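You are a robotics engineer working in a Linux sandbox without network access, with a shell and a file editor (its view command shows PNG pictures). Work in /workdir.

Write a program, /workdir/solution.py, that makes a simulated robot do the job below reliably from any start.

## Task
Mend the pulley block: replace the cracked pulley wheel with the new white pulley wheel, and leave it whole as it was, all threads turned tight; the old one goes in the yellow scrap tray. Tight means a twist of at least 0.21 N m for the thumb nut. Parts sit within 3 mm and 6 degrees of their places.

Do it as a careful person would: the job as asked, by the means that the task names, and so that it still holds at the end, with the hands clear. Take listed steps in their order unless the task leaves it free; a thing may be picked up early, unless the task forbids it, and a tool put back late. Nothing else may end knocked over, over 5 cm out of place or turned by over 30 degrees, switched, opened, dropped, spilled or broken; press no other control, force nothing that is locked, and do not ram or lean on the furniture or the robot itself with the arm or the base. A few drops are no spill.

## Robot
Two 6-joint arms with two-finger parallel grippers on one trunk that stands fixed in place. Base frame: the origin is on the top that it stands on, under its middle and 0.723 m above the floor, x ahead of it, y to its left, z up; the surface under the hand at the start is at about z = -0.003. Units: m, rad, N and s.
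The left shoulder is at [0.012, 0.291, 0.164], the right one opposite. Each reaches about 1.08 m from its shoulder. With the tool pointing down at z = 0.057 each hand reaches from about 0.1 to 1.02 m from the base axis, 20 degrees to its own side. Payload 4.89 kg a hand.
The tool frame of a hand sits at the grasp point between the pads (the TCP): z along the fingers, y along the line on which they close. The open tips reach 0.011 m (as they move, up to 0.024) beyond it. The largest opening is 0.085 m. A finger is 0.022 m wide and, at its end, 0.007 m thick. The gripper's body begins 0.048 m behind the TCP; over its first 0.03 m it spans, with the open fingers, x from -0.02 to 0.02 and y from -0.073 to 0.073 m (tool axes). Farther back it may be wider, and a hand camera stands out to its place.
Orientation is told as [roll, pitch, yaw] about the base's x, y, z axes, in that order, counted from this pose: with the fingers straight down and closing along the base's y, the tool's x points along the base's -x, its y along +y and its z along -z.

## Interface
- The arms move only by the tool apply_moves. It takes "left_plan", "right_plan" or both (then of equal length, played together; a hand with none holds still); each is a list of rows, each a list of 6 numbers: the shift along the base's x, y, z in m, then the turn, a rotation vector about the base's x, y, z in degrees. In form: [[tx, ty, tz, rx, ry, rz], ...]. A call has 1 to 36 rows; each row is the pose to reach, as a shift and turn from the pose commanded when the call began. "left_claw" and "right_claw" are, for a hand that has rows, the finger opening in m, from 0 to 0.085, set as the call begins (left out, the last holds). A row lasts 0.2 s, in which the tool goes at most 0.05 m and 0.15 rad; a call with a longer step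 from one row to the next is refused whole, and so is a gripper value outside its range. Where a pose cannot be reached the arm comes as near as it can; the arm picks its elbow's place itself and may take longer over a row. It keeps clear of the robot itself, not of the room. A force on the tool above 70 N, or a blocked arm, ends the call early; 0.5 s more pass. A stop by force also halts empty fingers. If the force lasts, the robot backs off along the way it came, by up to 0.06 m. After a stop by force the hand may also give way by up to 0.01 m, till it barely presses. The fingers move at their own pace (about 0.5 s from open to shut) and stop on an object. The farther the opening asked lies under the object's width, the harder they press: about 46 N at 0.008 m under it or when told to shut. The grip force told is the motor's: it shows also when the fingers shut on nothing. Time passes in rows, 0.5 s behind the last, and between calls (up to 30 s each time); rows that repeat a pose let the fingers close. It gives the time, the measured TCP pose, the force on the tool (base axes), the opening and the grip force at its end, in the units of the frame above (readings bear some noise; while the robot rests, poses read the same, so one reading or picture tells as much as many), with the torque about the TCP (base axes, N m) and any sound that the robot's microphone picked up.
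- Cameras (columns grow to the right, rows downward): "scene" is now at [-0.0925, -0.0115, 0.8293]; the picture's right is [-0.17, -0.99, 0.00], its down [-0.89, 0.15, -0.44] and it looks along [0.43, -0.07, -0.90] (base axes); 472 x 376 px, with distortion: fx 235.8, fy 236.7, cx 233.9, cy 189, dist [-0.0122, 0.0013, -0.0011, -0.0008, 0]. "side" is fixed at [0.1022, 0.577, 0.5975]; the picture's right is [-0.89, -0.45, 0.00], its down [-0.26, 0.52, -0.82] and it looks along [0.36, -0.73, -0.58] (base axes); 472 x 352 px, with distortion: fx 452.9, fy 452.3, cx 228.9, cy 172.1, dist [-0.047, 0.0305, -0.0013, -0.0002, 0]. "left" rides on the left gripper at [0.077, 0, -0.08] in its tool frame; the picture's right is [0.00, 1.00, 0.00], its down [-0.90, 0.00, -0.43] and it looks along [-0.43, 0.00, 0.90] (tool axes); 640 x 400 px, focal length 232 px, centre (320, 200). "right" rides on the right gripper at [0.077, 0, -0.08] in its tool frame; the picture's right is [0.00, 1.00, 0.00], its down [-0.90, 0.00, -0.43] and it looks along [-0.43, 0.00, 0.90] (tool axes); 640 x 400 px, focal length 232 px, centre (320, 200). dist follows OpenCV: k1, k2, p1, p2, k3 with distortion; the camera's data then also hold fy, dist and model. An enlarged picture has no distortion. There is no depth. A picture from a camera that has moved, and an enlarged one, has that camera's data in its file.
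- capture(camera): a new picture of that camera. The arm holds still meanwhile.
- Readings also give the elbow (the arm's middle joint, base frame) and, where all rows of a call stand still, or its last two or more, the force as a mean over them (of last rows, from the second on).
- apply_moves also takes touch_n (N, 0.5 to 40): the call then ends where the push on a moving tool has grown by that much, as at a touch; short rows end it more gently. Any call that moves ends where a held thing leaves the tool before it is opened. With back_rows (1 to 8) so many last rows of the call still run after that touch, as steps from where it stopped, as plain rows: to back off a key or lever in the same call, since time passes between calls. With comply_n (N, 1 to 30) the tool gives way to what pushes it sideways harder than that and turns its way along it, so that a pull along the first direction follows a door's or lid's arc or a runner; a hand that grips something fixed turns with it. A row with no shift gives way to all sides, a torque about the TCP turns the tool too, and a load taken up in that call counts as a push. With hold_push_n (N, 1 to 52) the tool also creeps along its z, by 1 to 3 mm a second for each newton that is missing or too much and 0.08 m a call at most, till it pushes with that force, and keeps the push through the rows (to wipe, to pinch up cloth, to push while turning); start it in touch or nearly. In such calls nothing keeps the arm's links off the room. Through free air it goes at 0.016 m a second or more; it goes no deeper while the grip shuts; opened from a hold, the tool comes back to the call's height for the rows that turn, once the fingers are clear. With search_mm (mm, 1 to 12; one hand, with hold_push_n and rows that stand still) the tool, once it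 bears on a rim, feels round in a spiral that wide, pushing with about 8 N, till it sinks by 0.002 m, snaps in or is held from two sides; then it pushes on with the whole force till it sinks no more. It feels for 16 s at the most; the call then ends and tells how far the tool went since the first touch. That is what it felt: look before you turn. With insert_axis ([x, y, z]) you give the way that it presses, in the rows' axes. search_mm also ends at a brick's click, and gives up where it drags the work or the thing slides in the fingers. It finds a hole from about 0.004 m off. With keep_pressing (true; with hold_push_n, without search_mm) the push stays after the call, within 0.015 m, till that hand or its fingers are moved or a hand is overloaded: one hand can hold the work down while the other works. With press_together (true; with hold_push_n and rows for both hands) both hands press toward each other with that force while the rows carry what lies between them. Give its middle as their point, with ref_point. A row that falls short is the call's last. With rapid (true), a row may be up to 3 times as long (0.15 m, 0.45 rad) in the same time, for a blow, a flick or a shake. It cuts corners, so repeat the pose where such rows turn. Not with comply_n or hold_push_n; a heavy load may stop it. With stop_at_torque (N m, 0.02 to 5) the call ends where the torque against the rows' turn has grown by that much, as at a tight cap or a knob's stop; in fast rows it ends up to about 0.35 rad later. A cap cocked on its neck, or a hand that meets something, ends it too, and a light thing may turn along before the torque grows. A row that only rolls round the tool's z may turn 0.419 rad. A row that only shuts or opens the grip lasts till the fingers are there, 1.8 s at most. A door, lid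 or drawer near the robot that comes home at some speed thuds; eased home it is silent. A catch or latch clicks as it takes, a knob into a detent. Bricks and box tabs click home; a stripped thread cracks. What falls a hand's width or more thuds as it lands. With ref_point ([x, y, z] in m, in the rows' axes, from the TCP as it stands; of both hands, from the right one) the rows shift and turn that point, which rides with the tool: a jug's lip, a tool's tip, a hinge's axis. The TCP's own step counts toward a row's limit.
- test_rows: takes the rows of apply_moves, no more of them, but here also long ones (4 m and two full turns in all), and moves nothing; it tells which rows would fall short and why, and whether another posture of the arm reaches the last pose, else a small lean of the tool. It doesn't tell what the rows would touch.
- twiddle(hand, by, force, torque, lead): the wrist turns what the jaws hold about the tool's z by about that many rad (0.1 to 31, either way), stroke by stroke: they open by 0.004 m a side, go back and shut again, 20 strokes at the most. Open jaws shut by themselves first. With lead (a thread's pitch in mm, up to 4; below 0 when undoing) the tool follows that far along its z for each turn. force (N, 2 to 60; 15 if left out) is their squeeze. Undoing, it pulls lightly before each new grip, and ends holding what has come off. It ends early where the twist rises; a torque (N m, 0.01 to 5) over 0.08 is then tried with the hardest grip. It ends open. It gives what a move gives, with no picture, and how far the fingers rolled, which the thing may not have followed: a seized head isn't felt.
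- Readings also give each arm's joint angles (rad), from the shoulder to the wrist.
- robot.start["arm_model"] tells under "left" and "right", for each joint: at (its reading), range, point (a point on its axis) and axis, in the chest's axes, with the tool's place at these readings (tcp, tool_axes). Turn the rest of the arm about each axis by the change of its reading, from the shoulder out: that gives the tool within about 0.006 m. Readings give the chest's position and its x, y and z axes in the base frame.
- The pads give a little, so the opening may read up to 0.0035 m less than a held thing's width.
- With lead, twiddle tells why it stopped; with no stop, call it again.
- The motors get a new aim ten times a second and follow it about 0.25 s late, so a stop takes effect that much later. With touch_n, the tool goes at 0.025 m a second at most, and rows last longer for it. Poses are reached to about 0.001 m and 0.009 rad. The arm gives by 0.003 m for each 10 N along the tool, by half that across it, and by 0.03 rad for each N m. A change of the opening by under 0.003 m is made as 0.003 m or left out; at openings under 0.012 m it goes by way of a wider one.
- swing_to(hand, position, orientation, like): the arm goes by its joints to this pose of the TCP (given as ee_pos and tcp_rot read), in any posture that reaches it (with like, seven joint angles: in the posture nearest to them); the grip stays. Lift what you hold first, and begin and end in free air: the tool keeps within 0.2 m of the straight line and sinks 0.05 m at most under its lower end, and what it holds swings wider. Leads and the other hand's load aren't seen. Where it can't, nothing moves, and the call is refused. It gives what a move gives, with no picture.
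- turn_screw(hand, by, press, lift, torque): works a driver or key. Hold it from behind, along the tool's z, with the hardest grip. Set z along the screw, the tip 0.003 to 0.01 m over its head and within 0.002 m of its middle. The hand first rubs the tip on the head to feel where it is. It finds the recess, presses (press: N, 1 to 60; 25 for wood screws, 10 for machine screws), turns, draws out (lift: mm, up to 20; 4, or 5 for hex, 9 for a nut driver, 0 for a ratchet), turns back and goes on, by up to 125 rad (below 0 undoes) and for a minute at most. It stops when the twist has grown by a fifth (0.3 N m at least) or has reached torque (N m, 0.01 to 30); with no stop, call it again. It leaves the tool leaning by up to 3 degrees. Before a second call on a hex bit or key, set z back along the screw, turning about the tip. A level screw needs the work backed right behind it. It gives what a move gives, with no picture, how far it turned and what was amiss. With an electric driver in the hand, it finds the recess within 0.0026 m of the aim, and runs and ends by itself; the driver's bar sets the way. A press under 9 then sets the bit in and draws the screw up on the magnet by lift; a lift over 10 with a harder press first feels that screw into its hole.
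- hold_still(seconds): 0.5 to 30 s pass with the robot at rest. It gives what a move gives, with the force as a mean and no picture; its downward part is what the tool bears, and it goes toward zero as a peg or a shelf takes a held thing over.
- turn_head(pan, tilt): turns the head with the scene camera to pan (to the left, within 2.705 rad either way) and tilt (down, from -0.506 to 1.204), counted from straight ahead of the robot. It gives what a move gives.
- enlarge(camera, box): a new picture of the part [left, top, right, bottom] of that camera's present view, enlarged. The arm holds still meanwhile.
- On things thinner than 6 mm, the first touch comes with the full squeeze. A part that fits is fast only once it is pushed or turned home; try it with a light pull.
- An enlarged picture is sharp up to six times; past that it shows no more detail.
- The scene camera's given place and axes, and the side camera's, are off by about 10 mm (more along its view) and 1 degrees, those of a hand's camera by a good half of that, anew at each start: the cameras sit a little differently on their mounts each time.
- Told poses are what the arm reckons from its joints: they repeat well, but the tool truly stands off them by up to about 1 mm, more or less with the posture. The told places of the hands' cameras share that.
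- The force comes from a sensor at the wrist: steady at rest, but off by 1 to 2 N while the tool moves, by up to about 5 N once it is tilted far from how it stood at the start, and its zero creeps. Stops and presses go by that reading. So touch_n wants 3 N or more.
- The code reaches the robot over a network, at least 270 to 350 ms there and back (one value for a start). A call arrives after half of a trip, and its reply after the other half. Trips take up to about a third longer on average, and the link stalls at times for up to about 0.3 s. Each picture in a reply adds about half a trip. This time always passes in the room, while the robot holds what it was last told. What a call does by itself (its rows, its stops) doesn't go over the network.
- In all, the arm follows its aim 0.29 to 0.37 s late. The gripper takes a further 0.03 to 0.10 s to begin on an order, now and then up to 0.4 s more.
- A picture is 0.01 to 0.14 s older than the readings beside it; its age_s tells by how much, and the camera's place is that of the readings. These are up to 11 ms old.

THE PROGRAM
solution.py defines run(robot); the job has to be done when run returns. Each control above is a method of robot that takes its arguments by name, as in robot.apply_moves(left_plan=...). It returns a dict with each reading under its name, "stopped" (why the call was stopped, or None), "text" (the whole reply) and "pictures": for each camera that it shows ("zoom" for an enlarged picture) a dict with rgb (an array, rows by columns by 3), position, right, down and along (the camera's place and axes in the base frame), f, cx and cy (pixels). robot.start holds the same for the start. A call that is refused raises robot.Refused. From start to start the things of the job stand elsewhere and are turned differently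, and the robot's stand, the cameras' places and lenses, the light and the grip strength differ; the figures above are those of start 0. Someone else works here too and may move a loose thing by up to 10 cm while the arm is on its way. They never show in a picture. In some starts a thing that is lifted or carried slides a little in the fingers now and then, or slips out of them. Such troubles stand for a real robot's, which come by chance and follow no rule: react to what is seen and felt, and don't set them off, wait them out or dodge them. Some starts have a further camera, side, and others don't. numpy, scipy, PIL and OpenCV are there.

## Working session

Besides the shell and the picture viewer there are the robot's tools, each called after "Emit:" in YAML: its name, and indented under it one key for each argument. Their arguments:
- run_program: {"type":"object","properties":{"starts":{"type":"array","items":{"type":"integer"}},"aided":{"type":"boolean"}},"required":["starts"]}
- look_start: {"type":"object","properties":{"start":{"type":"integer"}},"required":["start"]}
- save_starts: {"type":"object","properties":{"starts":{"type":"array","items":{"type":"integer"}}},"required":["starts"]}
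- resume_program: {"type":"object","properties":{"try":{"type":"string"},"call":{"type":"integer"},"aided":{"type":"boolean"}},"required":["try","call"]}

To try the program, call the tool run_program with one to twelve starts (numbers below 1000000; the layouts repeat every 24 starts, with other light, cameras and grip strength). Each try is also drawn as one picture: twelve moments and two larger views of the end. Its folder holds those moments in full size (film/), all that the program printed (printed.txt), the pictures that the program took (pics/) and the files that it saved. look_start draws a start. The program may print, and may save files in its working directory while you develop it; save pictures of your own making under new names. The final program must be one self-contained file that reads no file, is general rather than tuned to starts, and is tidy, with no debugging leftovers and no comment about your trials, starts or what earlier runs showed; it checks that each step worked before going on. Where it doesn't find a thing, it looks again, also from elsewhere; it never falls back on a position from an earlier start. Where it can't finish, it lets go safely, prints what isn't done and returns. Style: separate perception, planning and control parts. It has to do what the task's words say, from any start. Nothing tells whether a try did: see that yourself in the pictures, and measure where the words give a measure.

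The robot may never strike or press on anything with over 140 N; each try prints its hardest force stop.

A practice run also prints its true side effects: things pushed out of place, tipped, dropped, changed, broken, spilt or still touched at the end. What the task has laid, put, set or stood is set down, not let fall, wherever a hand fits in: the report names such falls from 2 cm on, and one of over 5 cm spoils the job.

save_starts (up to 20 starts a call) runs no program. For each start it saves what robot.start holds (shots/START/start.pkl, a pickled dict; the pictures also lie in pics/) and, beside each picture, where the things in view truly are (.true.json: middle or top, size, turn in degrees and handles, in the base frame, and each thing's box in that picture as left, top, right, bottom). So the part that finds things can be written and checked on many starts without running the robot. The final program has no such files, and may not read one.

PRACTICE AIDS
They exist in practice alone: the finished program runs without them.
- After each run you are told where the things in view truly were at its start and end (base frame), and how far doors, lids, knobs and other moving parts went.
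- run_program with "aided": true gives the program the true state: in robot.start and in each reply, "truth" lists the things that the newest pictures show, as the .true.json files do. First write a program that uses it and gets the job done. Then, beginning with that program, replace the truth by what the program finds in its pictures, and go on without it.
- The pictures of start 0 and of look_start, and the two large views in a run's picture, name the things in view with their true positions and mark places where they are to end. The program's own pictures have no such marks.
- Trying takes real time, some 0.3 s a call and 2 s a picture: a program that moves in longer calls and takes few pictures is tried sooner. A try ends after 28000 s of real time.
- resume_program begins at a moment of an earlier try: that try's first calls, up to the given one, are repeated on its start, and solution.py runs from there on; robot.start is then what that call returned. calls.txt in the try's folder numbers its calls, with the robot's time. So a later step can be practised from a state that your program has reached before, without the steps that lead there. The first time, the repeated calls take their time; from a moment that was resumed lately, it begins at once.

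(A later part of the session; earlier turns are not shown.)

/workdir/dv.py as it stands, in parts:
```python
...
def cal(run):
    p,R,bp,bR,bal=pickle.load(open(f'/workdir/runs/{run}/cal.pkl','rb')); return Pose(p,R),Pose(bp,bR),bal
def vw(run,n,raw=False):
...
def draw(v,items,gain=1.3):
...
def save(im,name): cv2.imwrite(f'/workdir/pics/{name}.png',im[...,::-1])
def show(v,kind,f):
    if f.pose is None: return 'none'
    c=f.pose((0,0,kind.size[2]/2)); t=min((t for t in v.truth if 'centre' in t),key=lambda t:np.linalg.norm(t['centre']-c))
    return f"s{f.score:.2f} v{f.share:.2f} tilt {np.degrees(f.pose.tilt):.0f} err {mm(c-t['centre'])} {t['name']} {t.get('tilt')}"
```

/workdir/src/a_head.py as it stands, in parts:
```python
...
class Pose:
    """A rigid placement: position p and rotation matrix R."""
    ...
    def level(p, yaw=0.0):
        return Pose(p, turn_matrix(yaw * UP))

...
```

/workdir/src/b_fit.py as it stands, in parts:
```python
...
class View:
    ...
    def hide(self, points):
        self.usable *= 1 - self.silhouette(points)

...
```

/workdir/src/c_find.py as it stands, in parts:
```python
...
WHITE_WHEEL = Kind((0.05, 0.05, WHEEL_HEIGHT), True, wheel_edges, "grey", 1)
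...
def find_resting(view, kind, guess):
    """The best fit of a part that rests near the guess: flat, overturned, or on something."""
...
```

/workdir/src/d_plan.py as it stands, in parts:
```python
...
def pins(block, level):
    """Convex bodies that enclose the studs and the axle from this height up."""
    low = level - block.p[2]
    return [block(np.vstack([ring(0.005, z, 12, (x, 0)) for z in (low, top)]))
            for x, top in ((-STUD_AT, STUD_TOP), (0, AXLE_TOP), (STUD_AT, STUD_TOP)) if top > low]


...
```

```bash
cd /workdir && sed -n 262,290p runs/015_start23/log.txt | cut -c1-220; echo ...; sed -n 395,565p runs/015_start23/log.txt | sed 's/stopped in row \([0-9]*\) (left hand): the \(.\{20\}\).*/STOP \1 \2/' | cut -c1-200
```

```text
[233 433s]   mv  12 -6.9 -17.9 0.0 [77.0, 5.6, -0.8] {} -> 464.3 -156.1 124.3 [-0.005, 0.904, -1.513] F [-0.9, -2.9, 0.0] Mz -0.16 w 0.0255 35.0 
[234 433s] is_bare True
[235 433s] best_fit red 0.028 n6 f3 (464.0 -138.5 88.4 y-86.4 t12.9) s0.53 v0.72 err 0.9 5.4 -18.3 thumb nut tilt 13
[235 433s] best_fit red 0.028 n30 f4 (463.6 -145.0 105.5 y-86.4 t13.1) s0.90 v0.65 err 0.5 -1.1 -1.2 thumb nut tilt 13
[235 433s] find_held (7.4 -0.2 -19.7 y0.1 t64.6)
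[236 439s]   mv  19 -0.1 -0.0 -89.2 [-0.2, -0.1, -0.1] {'touch_n': 4.0} -> 464.5 -156.0 34.8 [-0.007, 0.895, -1.515] F [-0.9, -2.3, 0.5] Mz -0.15 w 0.0255 35.9 
[237 442s]   mv  11 -0.3 -0.1 -15.7 [0.3, -0.1, -0.0] {'touch_n': 4.0} -> 464.1 -155.9 26.6 [-0.007, 0.895, -1.513] F [-1.0, -1.3, 1.0] Mz -0.14 w 0.0255 36.0 ["stopped in row 9 (left hand): the force on the tool changed
[238 442s] best_fit red 0.028 n6 f3 (463.1 -138.8 -8.0 y-86.3 t13.3) s0.65 v0.72 err 0.0 5.1 -16.7 thumb nut tilt 13
[238 442s] find_held (7.4 -0.2 -19.7 y0.1 t64.6)
[239 444s]   mv  1 0.0 0.0 0.0 [0.0, 0.0, 0.0] {'left_claw': 0.0375} -> 464.1 -155.9 26.5 [-0.007, 0.895, -1.513] F [-1.1, -2.0, 0.3] Mz -0.16 w 0.038 0.0 
[240 446s]   mv  9 0.0 0.0 97.4 [0.0, 0.0, 0.0] {} -> 464.9 -156.2 123.9 [-0.005, 0.901, -1.513] F [-1.0, -1.7, -0.2] Mz -0.15 w 0.038 0.1 
[241 448s]   mv  1 0.0 0.0 0.0 [0.0, 0.0, 0.0] {'left_claw': 0.085} -> 464.9 -156.2 123.8 [-0.005, 0.901, -1.513] F [-1.3, -1.7, -0.4] Mz -0.18 w 0.0851 0.0 
[242 448s] best_fit red 0.028 n2 f2 (463.8 -148.2 5.3 y-86.3 t0.0) s0.88 v1.00 err 0.8 -1.2 0.8 thumb nut tilt 0
[242 448s] STEP take cover
[244 451s]   mv  9 -134.3 53.0 0.1 [-51.5, -3.3, -0.0] {'left_claw': 0.085} -> 330.0 -103.0 124.4 [0.002, -0.001, -1.512] F [0.9, -0.7, -0.9] Mz 0.0 w 0.0851 0.0 
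[245 451s] best_fit grey 0.16 n3 f2 (330.4 -103.3 50.9 y-86.5 t0.0) s0.93 v0.79 err 1.4 -0.3 -0.1 pulley cover tilt 0
[246 454s]   mv  3 0.4 -0.3 0.0 [0.1, 0.1, 0.1] {'left_claw': 0.044} -> 330.1 -103.9 124.3 [0.002, -0.001, -1.512] F [0.8, -0.3, 0.1] Mz -0.01 w 0.0444 0.0 
[247 457s]   mv  11 0.3 0.6 -48.3 [0.1, 0.1, 0.1] {'touch_n': 4.0} -> 330.8 -103.5 75.9 [0.004, -0.001, -1.512] F [0.6, -0.9, 0.6] Mz 0.02 w 0.0444 0.0 
[248 457s] best_fit grey 0.16 n3 f2 (330.2 -103.5 50.9 y-86.5 t0.0) s0.94 v0.79 err 1.2 -0.5 -0.1 pulley cover tilt 0
[249 460s]   mv  3 -0.6 0.0 0.0 [0.0, 0.2, 0.1] {} -> 330.3 -102.7 75.9 [-0.006, -0.002, -1.503] F [-0.1, -1.1, 0.8] Mz 0.0 w 0.0444 0.1 
[250 461s]   mv  1 0.0 0.0 0.0 [0.0, 0.0, 0.0] {'left_claw': 0.02} -> 330.2 -102.7 75.9 [-0.007, -0.002, -1.503] F [-0.2, 0.1, 1.6] Mz -0.01 w 0.032 41.1 
[251 464s]   mv  9 0.0 0.0 27.1 [0.0, 0.0, 0.0] {} -> 330.1 -102.7 102.4 [-0.007, -0.002, -1.503] F [-0.2, 0.0, -1.5] Mz -0.02 w 0.032 41.0 
[252 465s]   mv  4 0.0 0.0 21.5 [0.0, 0.0, 0.0] {} -> 329.8 -102.8 124.5 [-0.005, -0.002, -1.503] F [0.2, -0.6, -0.8] Mz -0.01 w 0.0205 0.0 ['stopped in row 4 (left hand): the held thing left the tool; the commanded pose
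[252 465s] STEP park cover
[252 465s] SETBACK in park the cover is not in the fingers
[252 465s] STEP back_off
[253 466s]   mv  3 0.0 0.0 0.0 [0.0, 0.0, 0.0] {} -> 329.9 -102.8 124.4 [-0.007, -0.002, -1.503] F [0.2, -0.6, -0.8] Mz -0.02 w 0.0205 0.1 
[254 468s]   mv  1 0.0 0.0 0.0 [0.0, 0.0, 0.0] {'left_claw': 0.0325} -> 329.9 -102.8 124.4 [-0.005, -0.002, -1.503] F [0.3, -0.6, -1.0] Mz -0.01 w 0.0324 0.1 
[255 469s]   mv  3 0.0 0.0 0.0 [0.0, 0.0, 0.0] {} -> 329.9 -102.8 124.4 [-0.007, -0.002, -1.503] F [0.5, -0.4, -0.9] Mz -0.02 w 0.0324 0.1 
...
[347 613s] find_held (0.5 -0.2 -22.7 y-0.0 t0.0)
[348 619s]   mv  18 -1.0 -1.6 -83.5 [0.1, -0.1, -0.1] {'touch_n': 4.0} -> 452.7 38.9 40.6 [0.007, -0.002, -1.51] F [0.4, -0.7, -0.7] Mz 0.0 w 0.0499 41.2 
[349 621s]   mv  11 -0.3 0.6 -15.9 [0.1, 0.4, -0.5] {'touch_n': 4.0} -> 451.7 39.5 31.0 [-0.002, 0.0, -1.518] F [0.0, -0.2, -0.5] Mz 0.02 w 0.0499 41.0 ["STOP 8 force on the tool ch
[350 621s] best_fit brown 0.05 n6 f3 (452.2 39.1 8.0 y-87.0 t0.1) s0.98 v0.86 err 1.2 0.1 0.0 cracked pulley wheel tilt 0
[350 621s] find_held (0.5 -0.2 -22.7 y-0.0 t0.0)
[351 623s]   mv  1 0.0 0.0 0.0 [0.0, 0.0, 0.0] {'left_claw': 0.0619} -> 451.7 39.5 30.9 [-0.002, 0.0, -1.518] F [0.3, -0.5, -0.4] Mz 0.02 w 0.0616 0.0 
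[352 626s]   mv  8 0.0 0.0 93.0 [0.0, 0.0, 0.0] {} -> 452.0 39.5 124.3 [-0.002, 0.0, -1.518] F [0.0, 0.0, -1.0] Mz -0.01 w 0.0616 0.1 
[353 627s]   mv  1 0.0 0.0 0.0 [0.0, 0.0, 0.0] {'left_claw': 0.085} -> 452.0 39.5 124.3 [-0.002, 0.0, -1.518] F [0.3, 0.0, -1.1] Mz -0.01 w 0.0851 0.0 
[354 627s] best_fit brown 0.05 n2 f2 (452.2 38.9 8.2 y-87.0 t0.0) s0.95 v1.00 err 1.2 -0.1 0.2 cracked pulley wheel tilt 0
[354 627s] STEP take new wheel
[356 631s]   mv  11 -76.9 -312.3 -0.4 [0.0, -0.1, 0.4] {'left_claw': 0.085} -> 375.0 -272.4 123.2 [-0.004, 0.0, -1.518] F [0.8, -0.4, -0.4] Mz -0.01 w 0.0851 0.1 
[357 631s] best_fit grey 0.05 n3 f2 (374.4 -272.0 3.9 y-86.6 t0.0) s0.94 v1.00 err 0.4 -1.0 -0.1 pulley wheel tilt 0
[358 633s]   mv  3 -0.6 0.4 0.0 [0.0, -0.2, 0.4] {'left_claw': 0.062} -> 375.0 -272.3 123.3 [0.005, -0.002, -1.51] F [0.4, -0.4, -0.8] Mz 0.0 w 0.0623 0.0 
[359 638s]   mv  21 -0.6 0.3 -96.6 [0.1, 0.3, -0.1] {'touch_n': 4.0} -> 374.1 -272.5 27.5 [-0.004, 0.0, -1.51] F [-0.3, -0.3, -0.5] Mz 0.02 w 0.0623 0.0 
[360 638s] best_fit grey 0.05 n3 f2 None s0.00 v0.00 
[360 638s] best_fit grey 0.05 n36 f2 None s0.00 v0.00 
[360 638s] best_fit grey 0.05 n15 f5 (336.4 -291.1 -2.2 y-87.5 t18.8) s0.39 v0.32 err 46.9 -25.1 -6.8 pulley wheel tilt 0
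[360 638s] SETBACK in take the new wheel has moved
[360 638s] STEP back_off
[361 640s]   mv  3 0.0 0.0 0.0 [0.0, 0.0, 0.0] {} -> 374.1 -272.4 27.4 [-0.004, 0.0, -1.51] F [-0.4, -0.3, -0.6] Mz 0.01 w 0.0623 0.1 
[362 642s]   mv  1 0.0 0.0 0.0 [0.0, 0.0, 0.0] {'left_claw': 0.0743} -> 374.1 -272.4 27.4 [-0.004, 0.0, -1.51] F [-0.3, -0.3, -0.5] Mz 0.02 w 0.0743 0.0 
[363 644s]   mv  9 0.0 0.0 96.5 [0.0, 0.0, 0.0] {} -> 374.0 -272.2 123.7 [-0.004, 0.0, -1.51] F [-0.1, -0.3, -1.5] Mz 0.0 w 0.0743 0.1 
[364 646s]   mv  1 0.0 0.0 0.0 [0.0, 0.0, 0.0] {'left_claw': 0.085} -> 374.0 -272.2 123.5 [-0.004, 0.0, -1.51] F [0.0, -0.1, -1.8] Mz 0.0 w 0.0851 0.1 
[364 646s] STEP take new wheel
[366 648s]   mv  3 0.4 0.2 0.4 [0.0, -0.2, -0.1] {'left_claw': 0.085} -> 373.9 -272.2 123.5 [0.005, 0.0, -1.51] F [0.1, 0.4, -1.3] Mz -0.01 w 0.0851 0.1 
[367 648s] best_fit grey 0.05 n3 f2 (344.0 -326.6 3.9 y-86.6 t0.0) s0.24 v0.42 err 57.0 -58.6 -0.1 pulley wheel tilt 0
[367 648s] best_fit grey 0.05 n36 f2 (420.9 -209.2 28.9 y5.3 t90.0) s0.59 v0.31 err -56.2 -5.2 19.9 pulley cover tilt 0
[367 648s] best_fit grey 0.05 n20 f5 None s0.00 v0.00 
[367 648s] STEP search new wheel
[369 652s]   mv  14 -13.4 170.8 130.4 [-0.2, 0.2, 89.9] {'left_claw': 0.085} -> 360.8 -101.2 254.3 [0.003, 0.0, 0.059] F [0.3, -1.1, -1.4] Mz 0.0 w 0.0851 0.0 
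[371 652s] best_fit grey 0.05 n3 f2 (288.2 -269.7 3.9 y-86.6 t0.0) s0.95 v1.00 err 1.2 -1.7 -0.1 pulley wheel tilt 0
[373 658s]   mv  14 -72.6 -168.5 -130.4 [-0.1, 0.1, -90.0] {'left_claw': 0.085} -> 288.6 -269.5 123.7 [-0.002, 0.005, -1.512] F [0.2, -0.2, -0.2] Mz 0.0 w 0.0851 0.1 
[374 658s] best_fit grey 0.05 n3 f2 (287.9 -268.8 3.9 y-86.6 t0.0) s0.97 v1.00 err 0.9 -0.8 -0.1 pulley wheel tilt 0
[375 660s]   mv  3 -0.7 0.7 0.0 [-0.3, -0.1, 0.0] {'left_claw': 0.062} -> 287.5 -269.4 123.8 [-0.002, -0.004, -1.51] F [-0.3, 0.6, -0.3] Mz 0.0 w 0.0623 0.1 
[376 665s]   mv  21 0.4 0.6 -97.1 [0.2, -0.1, -0.1] {'touch_n': 4.0} -> 287.8 -268.5 26.9 [-0.002, 0.005, -1.51] F [0.1, -0.8, -0.4] Mz 0.01 w 0.0623 0.2 
[377 665s] best_fit grey 0.05 n3 f2 (287.8 -268.8 3.9 y-86.6 t0.0) s0.97 v0.96 err 0.8 -0.8 -0.1 pulley wheel tilt 0
[378 667s]   mv  3 0.0 -0.3 0.0 [-0.3, -0.1, -0.1] {} -> 287.8 -268.4 27.0 [-0.001, -0.004, -1.51] F [-0.1, -0.6, -0.4] Mz 0.01 w 0.0623 0.0 
[379 668s]   mv  1 0.0 0.0 0.0 [0.0, 0.0, 0.0] {'left_claw': 0.038000000000000006} -> 287.8 -268.4 27.3 [-0.001, -0.004, -1.51] F [-0.3, -0.6, 0.1] Mz 0.02 w 0.0483 36.7 
[380 670s]   mv  5 0.0 0.0 10.0 [0.0, 0.0, 0.0] {} -> 287.7 -268.3 36.8 [-0.001, -0.004, -1.51] F [-0.1, 0.5, -1.6] Mz -0.01 w 0.0483 37.5 
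[381 673s]   mv  8 0.0 0.0 87.1 [0.0, 0.0, 0.0] {} -> 288.0 -268.3 123.6 [-0.001, -0.004, -1.51] F [0.3, 0.0, -1.5] Mz -0.01 w 0.0483 37.6 
[381 673s] STEP mount new wheel
[382 673s] best_fit grey 0.05 n6 f3 (288.1 -268.7 100.3 y-86.5 t0.2) s1.00 v0.83 err 1.0 -0.6 0.3 pulley wheel tilt 0
[382 673s] find_held (0.1 -0.2 -22.8 y-0.0 t0.0)
[383 676s]   mv  7 92.5 168.1 0.3 [0.2, -0.0, -0.1] {} -> 381.0 -100.7 123.8 [0.005, -0.002, -1.511] F [0.0, -0.1, -0.7] Mz 0.01 w 0.0483 37.2 
[384 676s] locate_block (330.1 -103.7 3.9 y-86.5 t0.0)err 1.1 -0.7 -33.6 pulley plate tilt 0
[385 678s]   mv  4 -50.6 -2.9 0.1 [0.1, 0.3, 0.1] {} -> 330.2 -103.9 124.4 [-0.003, 0.006, -1.511] F [-0.2, 0.1, -1.6] Mz 0.0 w 0.0483 36.8 
[386 678s] best_fit grey 0.05 n6 f3 (330.1 -103.6 95.7 y-86.5 t0.4) s1.00 v0.85 err 1.1 -0.7 -0.3 pulley wheel tilt 1
[386 678s] find_held (-0.0 -0.2 -28.4 y-0.0 t0.0)
[386 678s] SETBACK in mount the new wheel sits askew in the fingers
[386 678s] STEP back_off
[387 680s]   mv  3 0.0 0.0 0.0 [0.0, 0.0, 0.0] {} -> 330.2 -103.8 124.3 [-0.004, 0.007, -1.512] F [-0.2, 0.5, -1.6] Mz 0.0 w 0.0483 37.2 
[388 681s]   mv  3 0.0 0.0 0.0 [0.0, 0.0, 0.0] {} -> 330.2 -103.8 124.3 [-0.004, 0.007, -1.512] F [-0.3, 0.3, -1.7] Mz 0.0 w 0.0483 37.0 
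[388 681s] STEP park new wheel
[389 681s] best_fit grey 0.05 n6 f3 (330.0 -103.6 95.7 y-86.5 t0.4) s1.00 v0.85 err 1.0 -0.7 -0.3 pulley wheel tilt 1
[389 681s] find_held (-0.0 -0.2 -28.4 y0.0 t0.0)
[391 685s]   mv  6 -10.6 143.7 -0.4 [-0.4, -0.3, 0.1] {} -> 319.7 39.9 123.6 [0.005, -0.002, -1.51] F [0.6, -0.5, -0.9] Mz 0.0 w 0.0483 37.2 
[392 685s] is_bare True
[393 685s] best_fit grey 0.05 n6 f3 (319.8 39.8 95.2 y-86.5 t0.5) s0.97 v0.85 err 0.7 -0.2 0.2 pulley wheel tilt 0
[393 685s] find_held (-0.2 -0.2 -28.1 y0.0 t0.0)
[394 690s]   mv  18 -0.1 -0.2 -81.5 [0.1, 0.3, 0.0] {'touch_n': 4.0} -> 319.1 40.1 42.2 [-0.004, 0.0, -1.509] F [-0.2, -0.1, -0.6] Mz 0.01 w 0.0483 36.7 
[395 693s]   mv  12 0.5 -0.4 -16.1 [0.0, -0.2, -0.0] {'touch_n': 4.0} -> 319.5 39.8 33.1 [-0.004, 0.0, -1.509] F [-0.2, 0.2, 0.5] Mz 0.01 w 0.0483 36.9 ["STOP 9 force on the tool ch
[396 693s] best_fit grey 0.05 n6 f3 (319.4 40.1 4.2 y-86.5 t0.1) s1.00 v0.85 err 0.4 0.1 0.2 pulley wheel tilt 0
[396 693s] find_held (-0.1 -0.3 -28.2 y0.0 t0.0)
[397 695s]   mv  1 0.0 0.0 0.0 [0.0, 0.0, 0.0] {'left_claw': 0.060300000000000006} -> 319.5 39.8 33.1 [-0.004, 0.0, -1.509] F [-0.1, 0.1, 0.0] Mz 0.01 w 0.0605 0.0 
[398 697s]   mv  8 0.0 0.0 90.8 [0.0, 0.0, 0.0] {} -> 319.9 39.9 123.5 [-0.004, 0.0, -1.509] F [-0.4, -0.4, -1.4] Mz -0.02 w 0.0605 0.0 
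[399 699s]   mv  1 0.0 0.0 0.0 [0.0, 0.0, 0.0] {'left_claw': 0.085} -> 319.9 39.8 123.4 [-0.004, 0.0, -1.509] F [-0.6, -0.5, -1.3] Mz -0.02 w 0.0851 0.0 
[400 699s] best_fit grey 0.05 n2 f2 (319.7 40.2 4.8 y-86.5 t0.0) s0.98 v1.00 err 0.7 0.2 0.8 pulley wheel tilt 0
[400 699s] STEP take new wheel
[402 701s]   mv  3 -0.2 0.4 0.5 [0.0, -0.2, -0.0] {'left_claw': 0.085} -> 319.8 39.8 123.4 [0.005, -0.002, -1.51] F [0.2, -0.9, -1.1] Mz -0.01 w 0.0851 0.1 
[403 701s] best_fit grey 0.05 n3 f2 (319.7 39.9 4.8 y-86.5 t0.0) s0.97 v1.00 err 0.7 -0.1 0.8 pulley wheel tilt 0
[404 703s]   mv  3 -0.1 0.1 0.0 [0.1, 0.3, 0.0] {'left_claw': 0.062} -> 319.9 40.0 124.5 [0.005, -0.002, -1.51] F [0.1, -0.3, -0.7] Mz -0.01 w 0.0623 0.0 
[405 708s]   mv  21 -0.2 -0.1 -96.9 [0.1, 0.3, 0.0] {'touch_n': 4.0} -> 319.5 40.2 27.6 [-0.004, -0.002, -1.51] F [-0.1, -0.3, 0.1] Mz 0.01 w 0.0623 0.1 
[406 708s] best_fit grey 0.05 n3 f2 (319.6 40.4 4.8 y-86.5 t0.0) s0.93 v0.96 err 0.6 0.4 0.8 pulley wheel tilt 0
[407 710s]   mv  3 0.1 0.2 0.0 [0.1, -0.2, 0.0] {} -> 319.4 40.2 27.6 [-0.003, 0.009, -1.51] F [-0.1, 0.2, 0.1] Mz 0.0 w 0.0623 0.0 
[408 712s]   mv  1 0.0 0.0 0.0 [0.0, 0.0, 0.0] {'left_claw': 0.038000000000000006} -> 319.4 40.1 27.7 [-0.003, 0.007, -1.51] F [-0.4, 0.2, 0.3] Mz 0.01 w 0.0483 36.8 
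[409 714s]   mv  5 0.0 0.0 10.0 [0.0, 0.0, 0.0] {} -> 319.4 40.3 37.2 [-0.003, 0.009, -1.51] F [-0.1, 0.0, -1.4] Mz 0.0 w 0.0483 37.3 
[410 716s]   mv  8 0.0 0.0 86.7 [0.0, 0.0, 0.0] {} -> 319.1 40.2 123.8 [-0.003, 0.007, -1.51] F [-0.2, 0.0, -1.6] Mz 0.0 w 0.0384 0.0 ['STOP 8 held thing left the 
[410 716s] STEP mount new wheel
[410 716s] SETBACK in mount the new wheel is not in the fingers
[410 716s] STEP back_off
[411 717s]   mv  3 0.0 0.0 0.0 [0.0, 0.0, 0.0] {} -> 319.1 40.1 123.6 [-0.003, 0.009, -1.51] F [-0.6, 0.1, -1.8] Mz 0.0 w 0.0384 0.0 
[412 718s]   mv  1 0.0 0.0 0.0 [0.0, 0.0, 0.0] {'left_claw': 0.0504} -> 319.1 40.1 123.6 [-0.003, 0.009, -1.51] F [-0.2, 0.2, -1.9] Mz -0.01 w 0.0504 0.1 
[413 720s]   mv  3 0.0 0.0 0.3 [0.0, 0.0, 0.0] {} -> 319.1 40.1 123.5 [-0.003, 0.009, -1.51] F [-0.3, 0.1, -1.9] Mz -0.01 w 0.0504 0.1 
[414 722s]   mv  1 0.0 0.0 0.0 [0.0, 0.0, 0.0] {'left_claw': 0.085} -> 319.1 40.1 124.5 [-0.003, 0.007, -1.51] F [-0.4, -0.2, -0.7] Mz -0.02 w 0.0851 0.0 
[414 722s] STEP take new wheel
[416 723s]   mv  3 0.5 0.3 -0.6 [-0.4, -0.2, 0.0] {'left_claw': 0.085} -> 319.4 40.2 123.3 [-0.004, -0.002, -1.51] F [-0.6, 0.2, -0.6] Mz 0.0 w 0.0851 0.2 
[417 723s] best_fit grey 0.05 n2 f2 (319.9 40.5 4.8 y-86.5 t0.0) s0.97 v1.00 err 0.9 -0.5 0.8 pulley wheel tilt 0
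[418 725s]   mv  3 0.5 0.3 0.0 [0.1, -0.2, 0.0] {'left_claw': 0.062} -> 320.0 41.0 123.5 [0.005, -0.002, -1.51] F [-1.1, 0.5, -0.8] Mz 0.0 w 0.0623 0.1 
[419 730s]   mv  21 -0.1 -0.5 -95.9 [0.1, 0.3, 0.0] {'touch_n': 4.0} -> 320.3 40.4 27.3 [-0.004, 0.007, -1.51] F [0.3, -0.7, 0.3] Mz 0.0 w 0.0623 0.0 
[420 730s] best_fit grey 0.05 n3 f2 (319.8 40.9 4.8 y-86.5 t0.0) s0.93 v0.97 err 0.8 -0.1 0.8 pulley wheel tilt 0
[421 732s]   mv  3 -0.5 0.5 0.0 [-0.4, -0.3, 0.0] {} -> 319.3 40.7 27.5 [0.005, -0.002, -1.51] F [0.7, -1.2, -0.4] Mz 0.01 w 0.0623 0.1 
[422 734s]   mv  1 0.0 0.0 0.0 [0.0, 0.0, 0.0] {'left_claw': 0.038000000000000006} -> 319.3 40.7 27.6 [0.004, -0.002, -1.51] F [0.4, -1.0, 0.0] Mz 0.01 w 0.0483 37.1 
[423 736s]   mv  5 0.0 0.0 10.0 [0.0, 0.0, 0.0] {} -> 319.2 40.6 37.2 [0.005, -0.002, -1.51] F [0.6, -0.4, -1.3] Mz 0.0 w 0.0483 37.2 
[424 738s]   mv  8 0.0 0.0 86.7 [0.0, 0.0, 0.0] {} -> 319.3 40.8 124.1 [0.005, -0.002, -1.51] F [-0.2, -0.6, -1.0] Mz -0.01 w 0.0483 36.7 
[424 738s] STEP mount new wheel
[425 738s] best_fit grey 0.05 n6 f3 (319.7 40.8 100.8 y-86.5 t0.4) s0.97 v0.83 err 0.6 -0.2 -0.2 pulley wheel tilt 0
[425 738s] find_held (0.2 -0.2 -23.0 y-0.0 t0.0)
[426 741s]   mv  6 60.7 -141.5 -0.2 [0.1, 0.3, 0.0] {} -> 380.2 -100.7 124.0 [-0.005, -0.002, -1.51] F [0.0, 0.9, -1.5] Mz 0.0 w 0.0483 37.5 
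[427 741s] locate_block (330.1 -103.6 3.9 y-86.5 t0.0)err 1.1 -0.6 -33.6 pulley plate tilt 0
[428 743s]   mv  4 -49.9 -2.7 -0.1 [0.1, -0.3, 0.0] {} -> 330.2 -103.5 123.7 [0.002, -0.002, -1.51] F [0.6, 0.2, -0.6] Mz 0.0 w 0.0483 37.0 
[429 743s] best_fit grey 0.05 n6 f3 (330.6 -103.8 100.2 y-86.5 t0.3) s1.00 v0.83 err 0.6 -0.7 0.2 pulley wheel tilt 0
[429 743s] find_held (0.3 -0.2 -23.1 y-0.0 t0.0)
[430 747s]   mv  13 0.1 0.2 -28.6 [0.1, 0.1, 0.0] {'touch_n': 4.0} -> 330.3 -103.1 95.4 [0.002, -0.002, -1.51] F [0.1, -0.1, -0.5] Mz 0.01 w 0.0483 37.2 
[431 747s] best_fit grey 0.05 n6 f3 (330.8 -103.2 71.9 y-86.5 t0.3) s0.98 v0.83 err 0.8 -0.2 -0.1 pulley wheel tilt 0
[431 747s] find_held (0.3 -0.2 -23.2 y-0.0 t0.0)
[432 750s]   mv  5 -0.0 -0.1 -9.3 [0.1, 0.1, 0.0] {'touch_n': 4.0} -> 330.6 -103.0 85.6 [0.003, 0.007, -1.509] F [-0.2, 0.0, -0.8] Mz 0.0 w 0.0483 37.9 
[433 751s]   mv  25 0.0 0.0 -59.5 [0.0, 0.0, 0.0] {'touch_n': 5.0} -> 330.3 -103.0 80.3 [0.003, 0.007, -1.509] F [-0.6, -0.5, -1.4] Mz -0.02 w 0.0483 37.7 ["STOP 5 force on the tool ch
[434 751s] best_fit grey 0.05 n6 f3 (330.4 -103.2 56.8 y-86.5 t0.5) s0.93 v0.83 err 0.3 -0.2 -0.2 pulley wheel tilt 1
[434 751s] find_held (0.2 -0.2 -23.1 y-0.0 t0.0)
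[434 751s] STEP feel_for_hole
[435 760s]   mv  3 0.0 0.0 0.0 [0.0, 0.0, 0.0] {'hold_push_n': 8, 'search_mm': 4, 'insert_axis': [0, 0, -1]} -> 329.9 -101.9 32.5 [0.0, 0.0, -1.503] F [1.4, -1.5, -0.7] Mz 0.0 w 0.0483 36.9 ['the left
[436 762s]   mv  4 0.0 0.0 -6.5 [0.0, 0.0, 0.0] {'touch_n': 5.0} -> 329.8 -101.9 32.4 [0.0, 0.0, -1.503] F [1.2, -0.6, -0.5] Mz 0.0 w 0.0483 36.7 ["STOP 3 force on the tool ch
[437 762s] best_fit grey 0.05 n6 f3 (330.2 -102.3 9.0 y-86.1 t0.2) s0.88 v0.49 err 1.2 -0.3 0.0 pulley wheel tilt 0
[437 762s] best_fit grey 0.05 n30 f4 (330.5 -105.5 6.4 y-86.1 t2.1) s0.81 v0.49 err 1.4 -3.2 -2.6 pulley wheel tilt 0
[437 762s] find_held (0.2 -0.2 -23.1 y-0.0 t0.0)
[438 764s]   mv  1 0.0 0.0 0.0 [0.0, 0.0, 0.0] {'left_claw': 0.060300000000000006} -> 329.8 -101.9 32.4 [0.0, 0.0, -1.503] F [1.1, -0.4, -0.8] Mz 0.01 w 0.0605 0.1 
[439 766s]   mv  8 0.0 0.0 91.5 [0.0, 0.0, 0.0] {} -> 329.7 -101.7 123.9 [0.0, 0.0, -1.503] F [0.0, -0.5, -1.1] Mz -0.01 w 0.0605 0.1 
[440 768s]   mv  1 0.0 0.0 0.0 [0.0, 0.0, 0.0] {'left_claw': 0.085} -> 329.8 -101.8 123.8 [0.0, 0.0, -1.503] F [0.0, -0.8, -1.0] Mz -0.01 w 0.0851 0.1 
[441 768s] best_fit grey 0.05 n3 f2 (330.4 -102.3 8.9 y-86.5 t0.0) s0.76 v0.75 err 1.4 -0.3 -0.1 pulley wheel tilt 0
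[441 768s] best_fit grey 0.05 n36 f2 (321.3 -116.3 33.9 y129.8 t90.0) s0.25 v1.00 err -0.0 -7.9 -6.1 pulley plate tilt 0
[441 768s] best_fit grey 0.05 n20 f5 (329.8 -104.0 5.9 y-86.6 t2.0) s0.93 v0.74 err 1.1 -1.8 -3.1 pulley wheel tilt 0
[441 768s] SETBACK in mount the new wheel is not on its seat
[441 768s] STEP back_off
[442 770s]   mv  3 0.0 0.0 0.0 [0.0, 0.0, 0.0] {} -> 329.8 -101.8 123.8 [0.0, 0.0, -1.503] F [-0.3, -0.8, -1.2] Mz -0.01 w 0.0851 0.1 
[443 771s]   mv  1 0.0 0.0 0.0 [0.0, 0.0, 0.0] {'left_claw': 0.085} -> 329.8 -101.8 123.8 [0.0, 0.0, -1.503] F [0.3, -0.6, -1.2] Mz -0.01 w 0.0851 0.0 
[444 773s]   mv  3 0.0 0.0 0.1 [0.0, 0.0, 0.0] {} -> 329.8 -101.8 123.8 [0.0, 0.0, -1.503] F [0.1, -0.9, -1.1] Mz -0.01 w 0.0851 0.1 
[445 774s]   mv  1 0.0 0.0 0.0 [0.0, 0.0, 0.0] {'left_claw': 0.085} -> 329.8 -101.8 123.8 [0.0, 0.0, -1.503] F [0.2, -0.8, -1.2] Mz -0.01 w 0.0851 0.0 
[445 774s] STEP take new wheel
[447 776s]   mv  3 0.0 -2.2 0.1 [0.0, 0.0, -0.4] {'left_claw': 0.085} -> 329.9 -104.0 123.8 [0.0, 0.0, -1.511] F [-0.2, -0.4, -1.1] Mz 0.0 w 0.0851 0.1 
[448 776s] best_fit grey 0.05 n3 f2 (329.9 -103.8 5.9 y-86.6 t0.0) s0.93 v0.75 err 0.9 -1.8 -3.1 pulley wheel tilt 0
[449 778s]   mv  3 0.0 0.2 0.0 [0.0, 0.0, 0.1] {'left_claw': 0.062} -> 330.0 -104.0 123.8 [0.0, 0.0, -1.511] F [-0.4, -0.2, -1.0] Mz 0.0 w 0.0623 0.1 
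[450 783s]   mv  21 -0.1 0.2 -95.1 [0.0, 0.0, 0.1] {'touch_n': 4.0} -> 329.8 -103.5 29.3 [0.0, 0.0, -1.511] F [-0.6, 0.3, 0.2] Mz 0.0 w 0.0623 0.0 
[451 783s] best_fit grey 0.05 n3 f2 (330.5 -105.9 5.9 y-86.6 t0.0) s0.68 v0.57 err 1.5 -3.9 -3.1 pulley wheel tilt 0
[451 783s] best_fit grey 0.05 n36 f2 (322.0 -63.7 30.9 y56.3 t90.0) s0.37 v0.57 err 4.3 -29.3 0.9 distance sleeve tilt 0
[451 783s] best_fit grey 0.05 n20 f5 (330.2 -102.2 9.0 y-86.6 t0.8) s0.94 v0.53 err 1.2 -0.3 -0.0 pulley wheel tilt 0
[452 785s]   mv  3 0.4 1.3 0.0 [0.0, 0.0, 0.1] {} -> 330.1 -102.5 29.3 [0.0, 0.0, -1.503] F [-0.6, -0.5, -0.1] Mz 0.0 w 0.0623 0.0 
[453 786s]   mv  1 0.0 0.0 0.0 [0.0, 0.0, 0.0] {'left_claw': 0.038000000000000006} -> 330.1 -102.7 30.4 [0.0, 0.0, -1.503] F [-0.2, -0.2, 1.4] Mz -0.02 w 0.0483 37.1 
[454 790s]   mv  16 0.0 0.0 55.3 [0.0, 0.0, 0.0] {} -> 330.0 -102.8 84.6 [0.0, 0.0, -1.503] F [-0.2, -0.3, -1.2] Mz 0.0 w 0.0483 36.5 
[455 792s]   mv  5 0.0 0.0 39.3 [0.0, 0.0, 0.0] {} -> 330.0 -102.1 123.3 [0.0, 0.0, -1.503] F [0.0, -0.6, -1.1] Mz 0.0 w 0.0483 37.3 
[455 792s] STEP mount new wheel
[456 792s] best_fit grey 0.05 n6 f3 (330.1 -101.5 97.9 y-86.1 t0.2) s1.00 v0.83 err 1.1 -0.5 -0.1 pulley wheel tilt 0
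[456 792s] find_held (-0.6 -0.2 -24.9 y-0.0 t0.0)
[457 795s]   mv  4 50.0 1.6 0.6 [0.0, 0.0, -0.4] {} -> 380.0 -100.6 124.1 [0.0, 0.0, -1.511] F [0.3, 0.2, -0.9] Mz 0.0 w 0.0483 37.0 
[458 795s] locate_block (330.2 -102.4 3.9 y-86.6 t0.0)err 1.2 -0.4 -33.6 pulley plate tilt 0
[459 797s]   mv  4 -49.5 -2.4 -0.2 [-0.0, 0.0, -0.0] {} -> 330.9 -103.4 124.1 [0.0, 0.0, -1.511] F [-0.2, 0.1, -1.2] Mz -0.01 w 0.0483 37.1 
[460 797s] best_fit grey 0.05 n6 f3 (331.1 -102.7 98.8 y-86.6 t0.2) s0.99 v0.83 err 1.1 -0.7 -0.2 pulley wheel tilt 0
[460 797s] find_held (-0.6 -0.2 -24.9 y-0.0 t0.0)
[461 801s]   mv  12 -0.4 0.4 -27.3 [-0.0, 0.0, -0.0] {'touch_n': 4.0} -> 330.6 -102.5 96.8 [0.0, 0.0, -1.511] F [0.2, 0.6, -0.3] Mz 0.0 w 0.0483 36.7 
[462 801s] best_fit grey 0.05 n6 f3 (330.8 -101.8 71.5 y-86.6 t0.2) s0.90 v0.83 err 0.7 -0.8 0.5 pulley wheel tilt 0
[462 801s] best_fit grey 0.05 n30 f4 (330.8 -101.7 71.6 y-86.6 t0.4) s0.91 v0.83 err 0.7 -0.7 0.6 pulley wheel tilt 0
[462 801s] find_held (-0.7 -0.2 -24.9 y-0.0 t0.4)
[463 803s]   mv  5 -0.1 -0.5 -9.0 [-0.4, -0.0, -0.0] {'touch_n': 4.0} -> 330.6 -103.5 88.1 [0.0, -0.008, -1.512] F [0.5, -0.5, -1.0] Mz 0.01 w 0.0483 36.6 
[464 805s]   mv  26 0.0 0.0 -60.3 [0.0, 0.0, 0.0] {'touch_n': 5.0} -> 330.6 -103.4 82.2 [0.0, -0.008, -1.512] F [0.4, 0.0, -0.8] Mz -0.01 w 0.0483 36.9 ["STOP 5 force on the tool ch
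[465 805s] best_fit grey 0.05 n6 f3 (331.1 -102.8 57.2 y-86.6 t0.2) s0.88 v0.83 err 1.0 -0.7 0.2 pulley wheel tilt 1
[465 805s] best_fit grey 0.05 n30 f4 (331.1 -102.7 57.2 y-86.6 t0.2) s0.88 v0.83 err 1.0 -0.7 0.2 pulley wheel tilt 1
[465 805s] find_held (-0.7 -0.2 -24.9 y-0.0 t0.4)
[465 805s] STEP feel_for_hole
[466 826s]   mv  3 0.0 0.0 0.0 [0.0, 0.0, 0.0] {'hold_push_n': 8, 'search_mm': 4, 'insert_axis': [0, 0, -1]} -> 329.1 -102.3 34.1 [0.0, 0.007, -1.51] F [0.4, -5.1, 6.5] Mz -0.04 w 0.0483 37.0 ['the le
[467 828s]   mv  4 0.0 0.0 -6.3 [0.0, 0.0, 0.0] {'touch_n': 5.0} -> 329.0 -102.2 34.0 [0.0, 0.007, -1.51] F [-0.5, -3.9, 0.3] Mz 0.0 w 0.0483 37.4 ["STOP 3 force on the tool ch
[468 828s] best_fit grey 0.05 n6 f3 (329.4 -104.4 6.7 y-86.5 t0.8) s0.63 v0.57 err 1.4 -3.5 -2.3 pulley wheel tilt 0
[468 828s] best_fit grey 0.05 n30 f4 (329.4 -105.4 5.8 y-86.5 t2.5) s0.82 v0.55 err 1.4 -3.9 -3.2 pulley wheel tilt 0
[468 828s] find_held (-0.7 -0.2 -24.9 y-0.0 t0.4)
[469 830s]   mv  1 0.0 0.0 0.0 [0.0, 0.0, 0.0] {'left_claw': 0.060300000000000006} -> 328.2 -100.2 33.9 [-0.009, 0.007, -1.51] F [0.3, -0.6, -0.7] Mz -0.01 w 0.0605 0.0 
[470 833s]   mv  8 0.0 0.0 90.0 [0.0, 0.0, 0.0] {} -> 328.8 -100.0 123.8 [-0.009, 0.007, -1.51] F [0.5, 0.0, -1.3] Mz -0.01 w 0.0605 0.0 
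[471 834s]   mv  1 0.0 0.0 0.0 [0.0, 0.0, 0.0] {'left_claw': 0.085} -> 328.8 -100.0 123.7 [-0.009, 0.007, -1.51] F [0.6, 0.1, -1.1] Mz -0.01 w 0.0851 0.1 
[472 834s] best_fit grey 0.05 n3 f2 (329.4 -101.7 8.9 y-86.6 t0.0) s0.70 v0.74 err 1.4 -0.7 -0.1 pulley wheel tilt 0
[472 834s] best_fit grey 0.05 n36 f2 (322.7 -104.6 33.9 y61.5 t90.0) s0.22 v1.00 err 3.5 -8.4 -6.1 pulley plate tilt 0
[472 834s] best_fit grey 0.05 n20 f5 (328.9 -103.8 5.4 y-86.6 t2.3) s0.96 v0.74 err 1.2 -2.5 -3.6 pulley wheel tilt 0
[472 834s] SETBACK in mount the new wheel is not on its seat
[472 834s] STEP back_off
[473 836s]   mv  3 0.0 0.0 0.0 [0.0, 0.0, 0.0] {} -> 328.8 -100.0 123.7 [-0.009, 0.007, -1.51] F [0.6, -0.1, -1.3] Mz -0.01 w 0.0851 0.0 
```

```bash
cd /workdir && cat > t9.py <<'EOF'
from dv import *
run='015_start23'; _,block,_=cal(run)
v=vw(run,441)
blk=Pose.level((0.3301,-0.1036,0.0039),np.radians(-86.5))
for b in pins(blk,blk.p[2]+0.025): v.hide(b)
a=Pose.level((0.3304,-0.1023,0.0089),np.radians(-86.5))
f=find_resting(v,WHITE_WHEEL,a); print(show(v,WHITE_WHEEL,f))
print(v.raw.shape)
save(draw(v,[(wheel_edges,a),(wheel_edges,f.pose)],1.0),'seat23')
EOF
python3 t9.py
```

```text
s0.93 v0.74 tilt 0 err [ 0.9 -2.  -3.1] pulley wheel 0
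(400, 640, 3)
```

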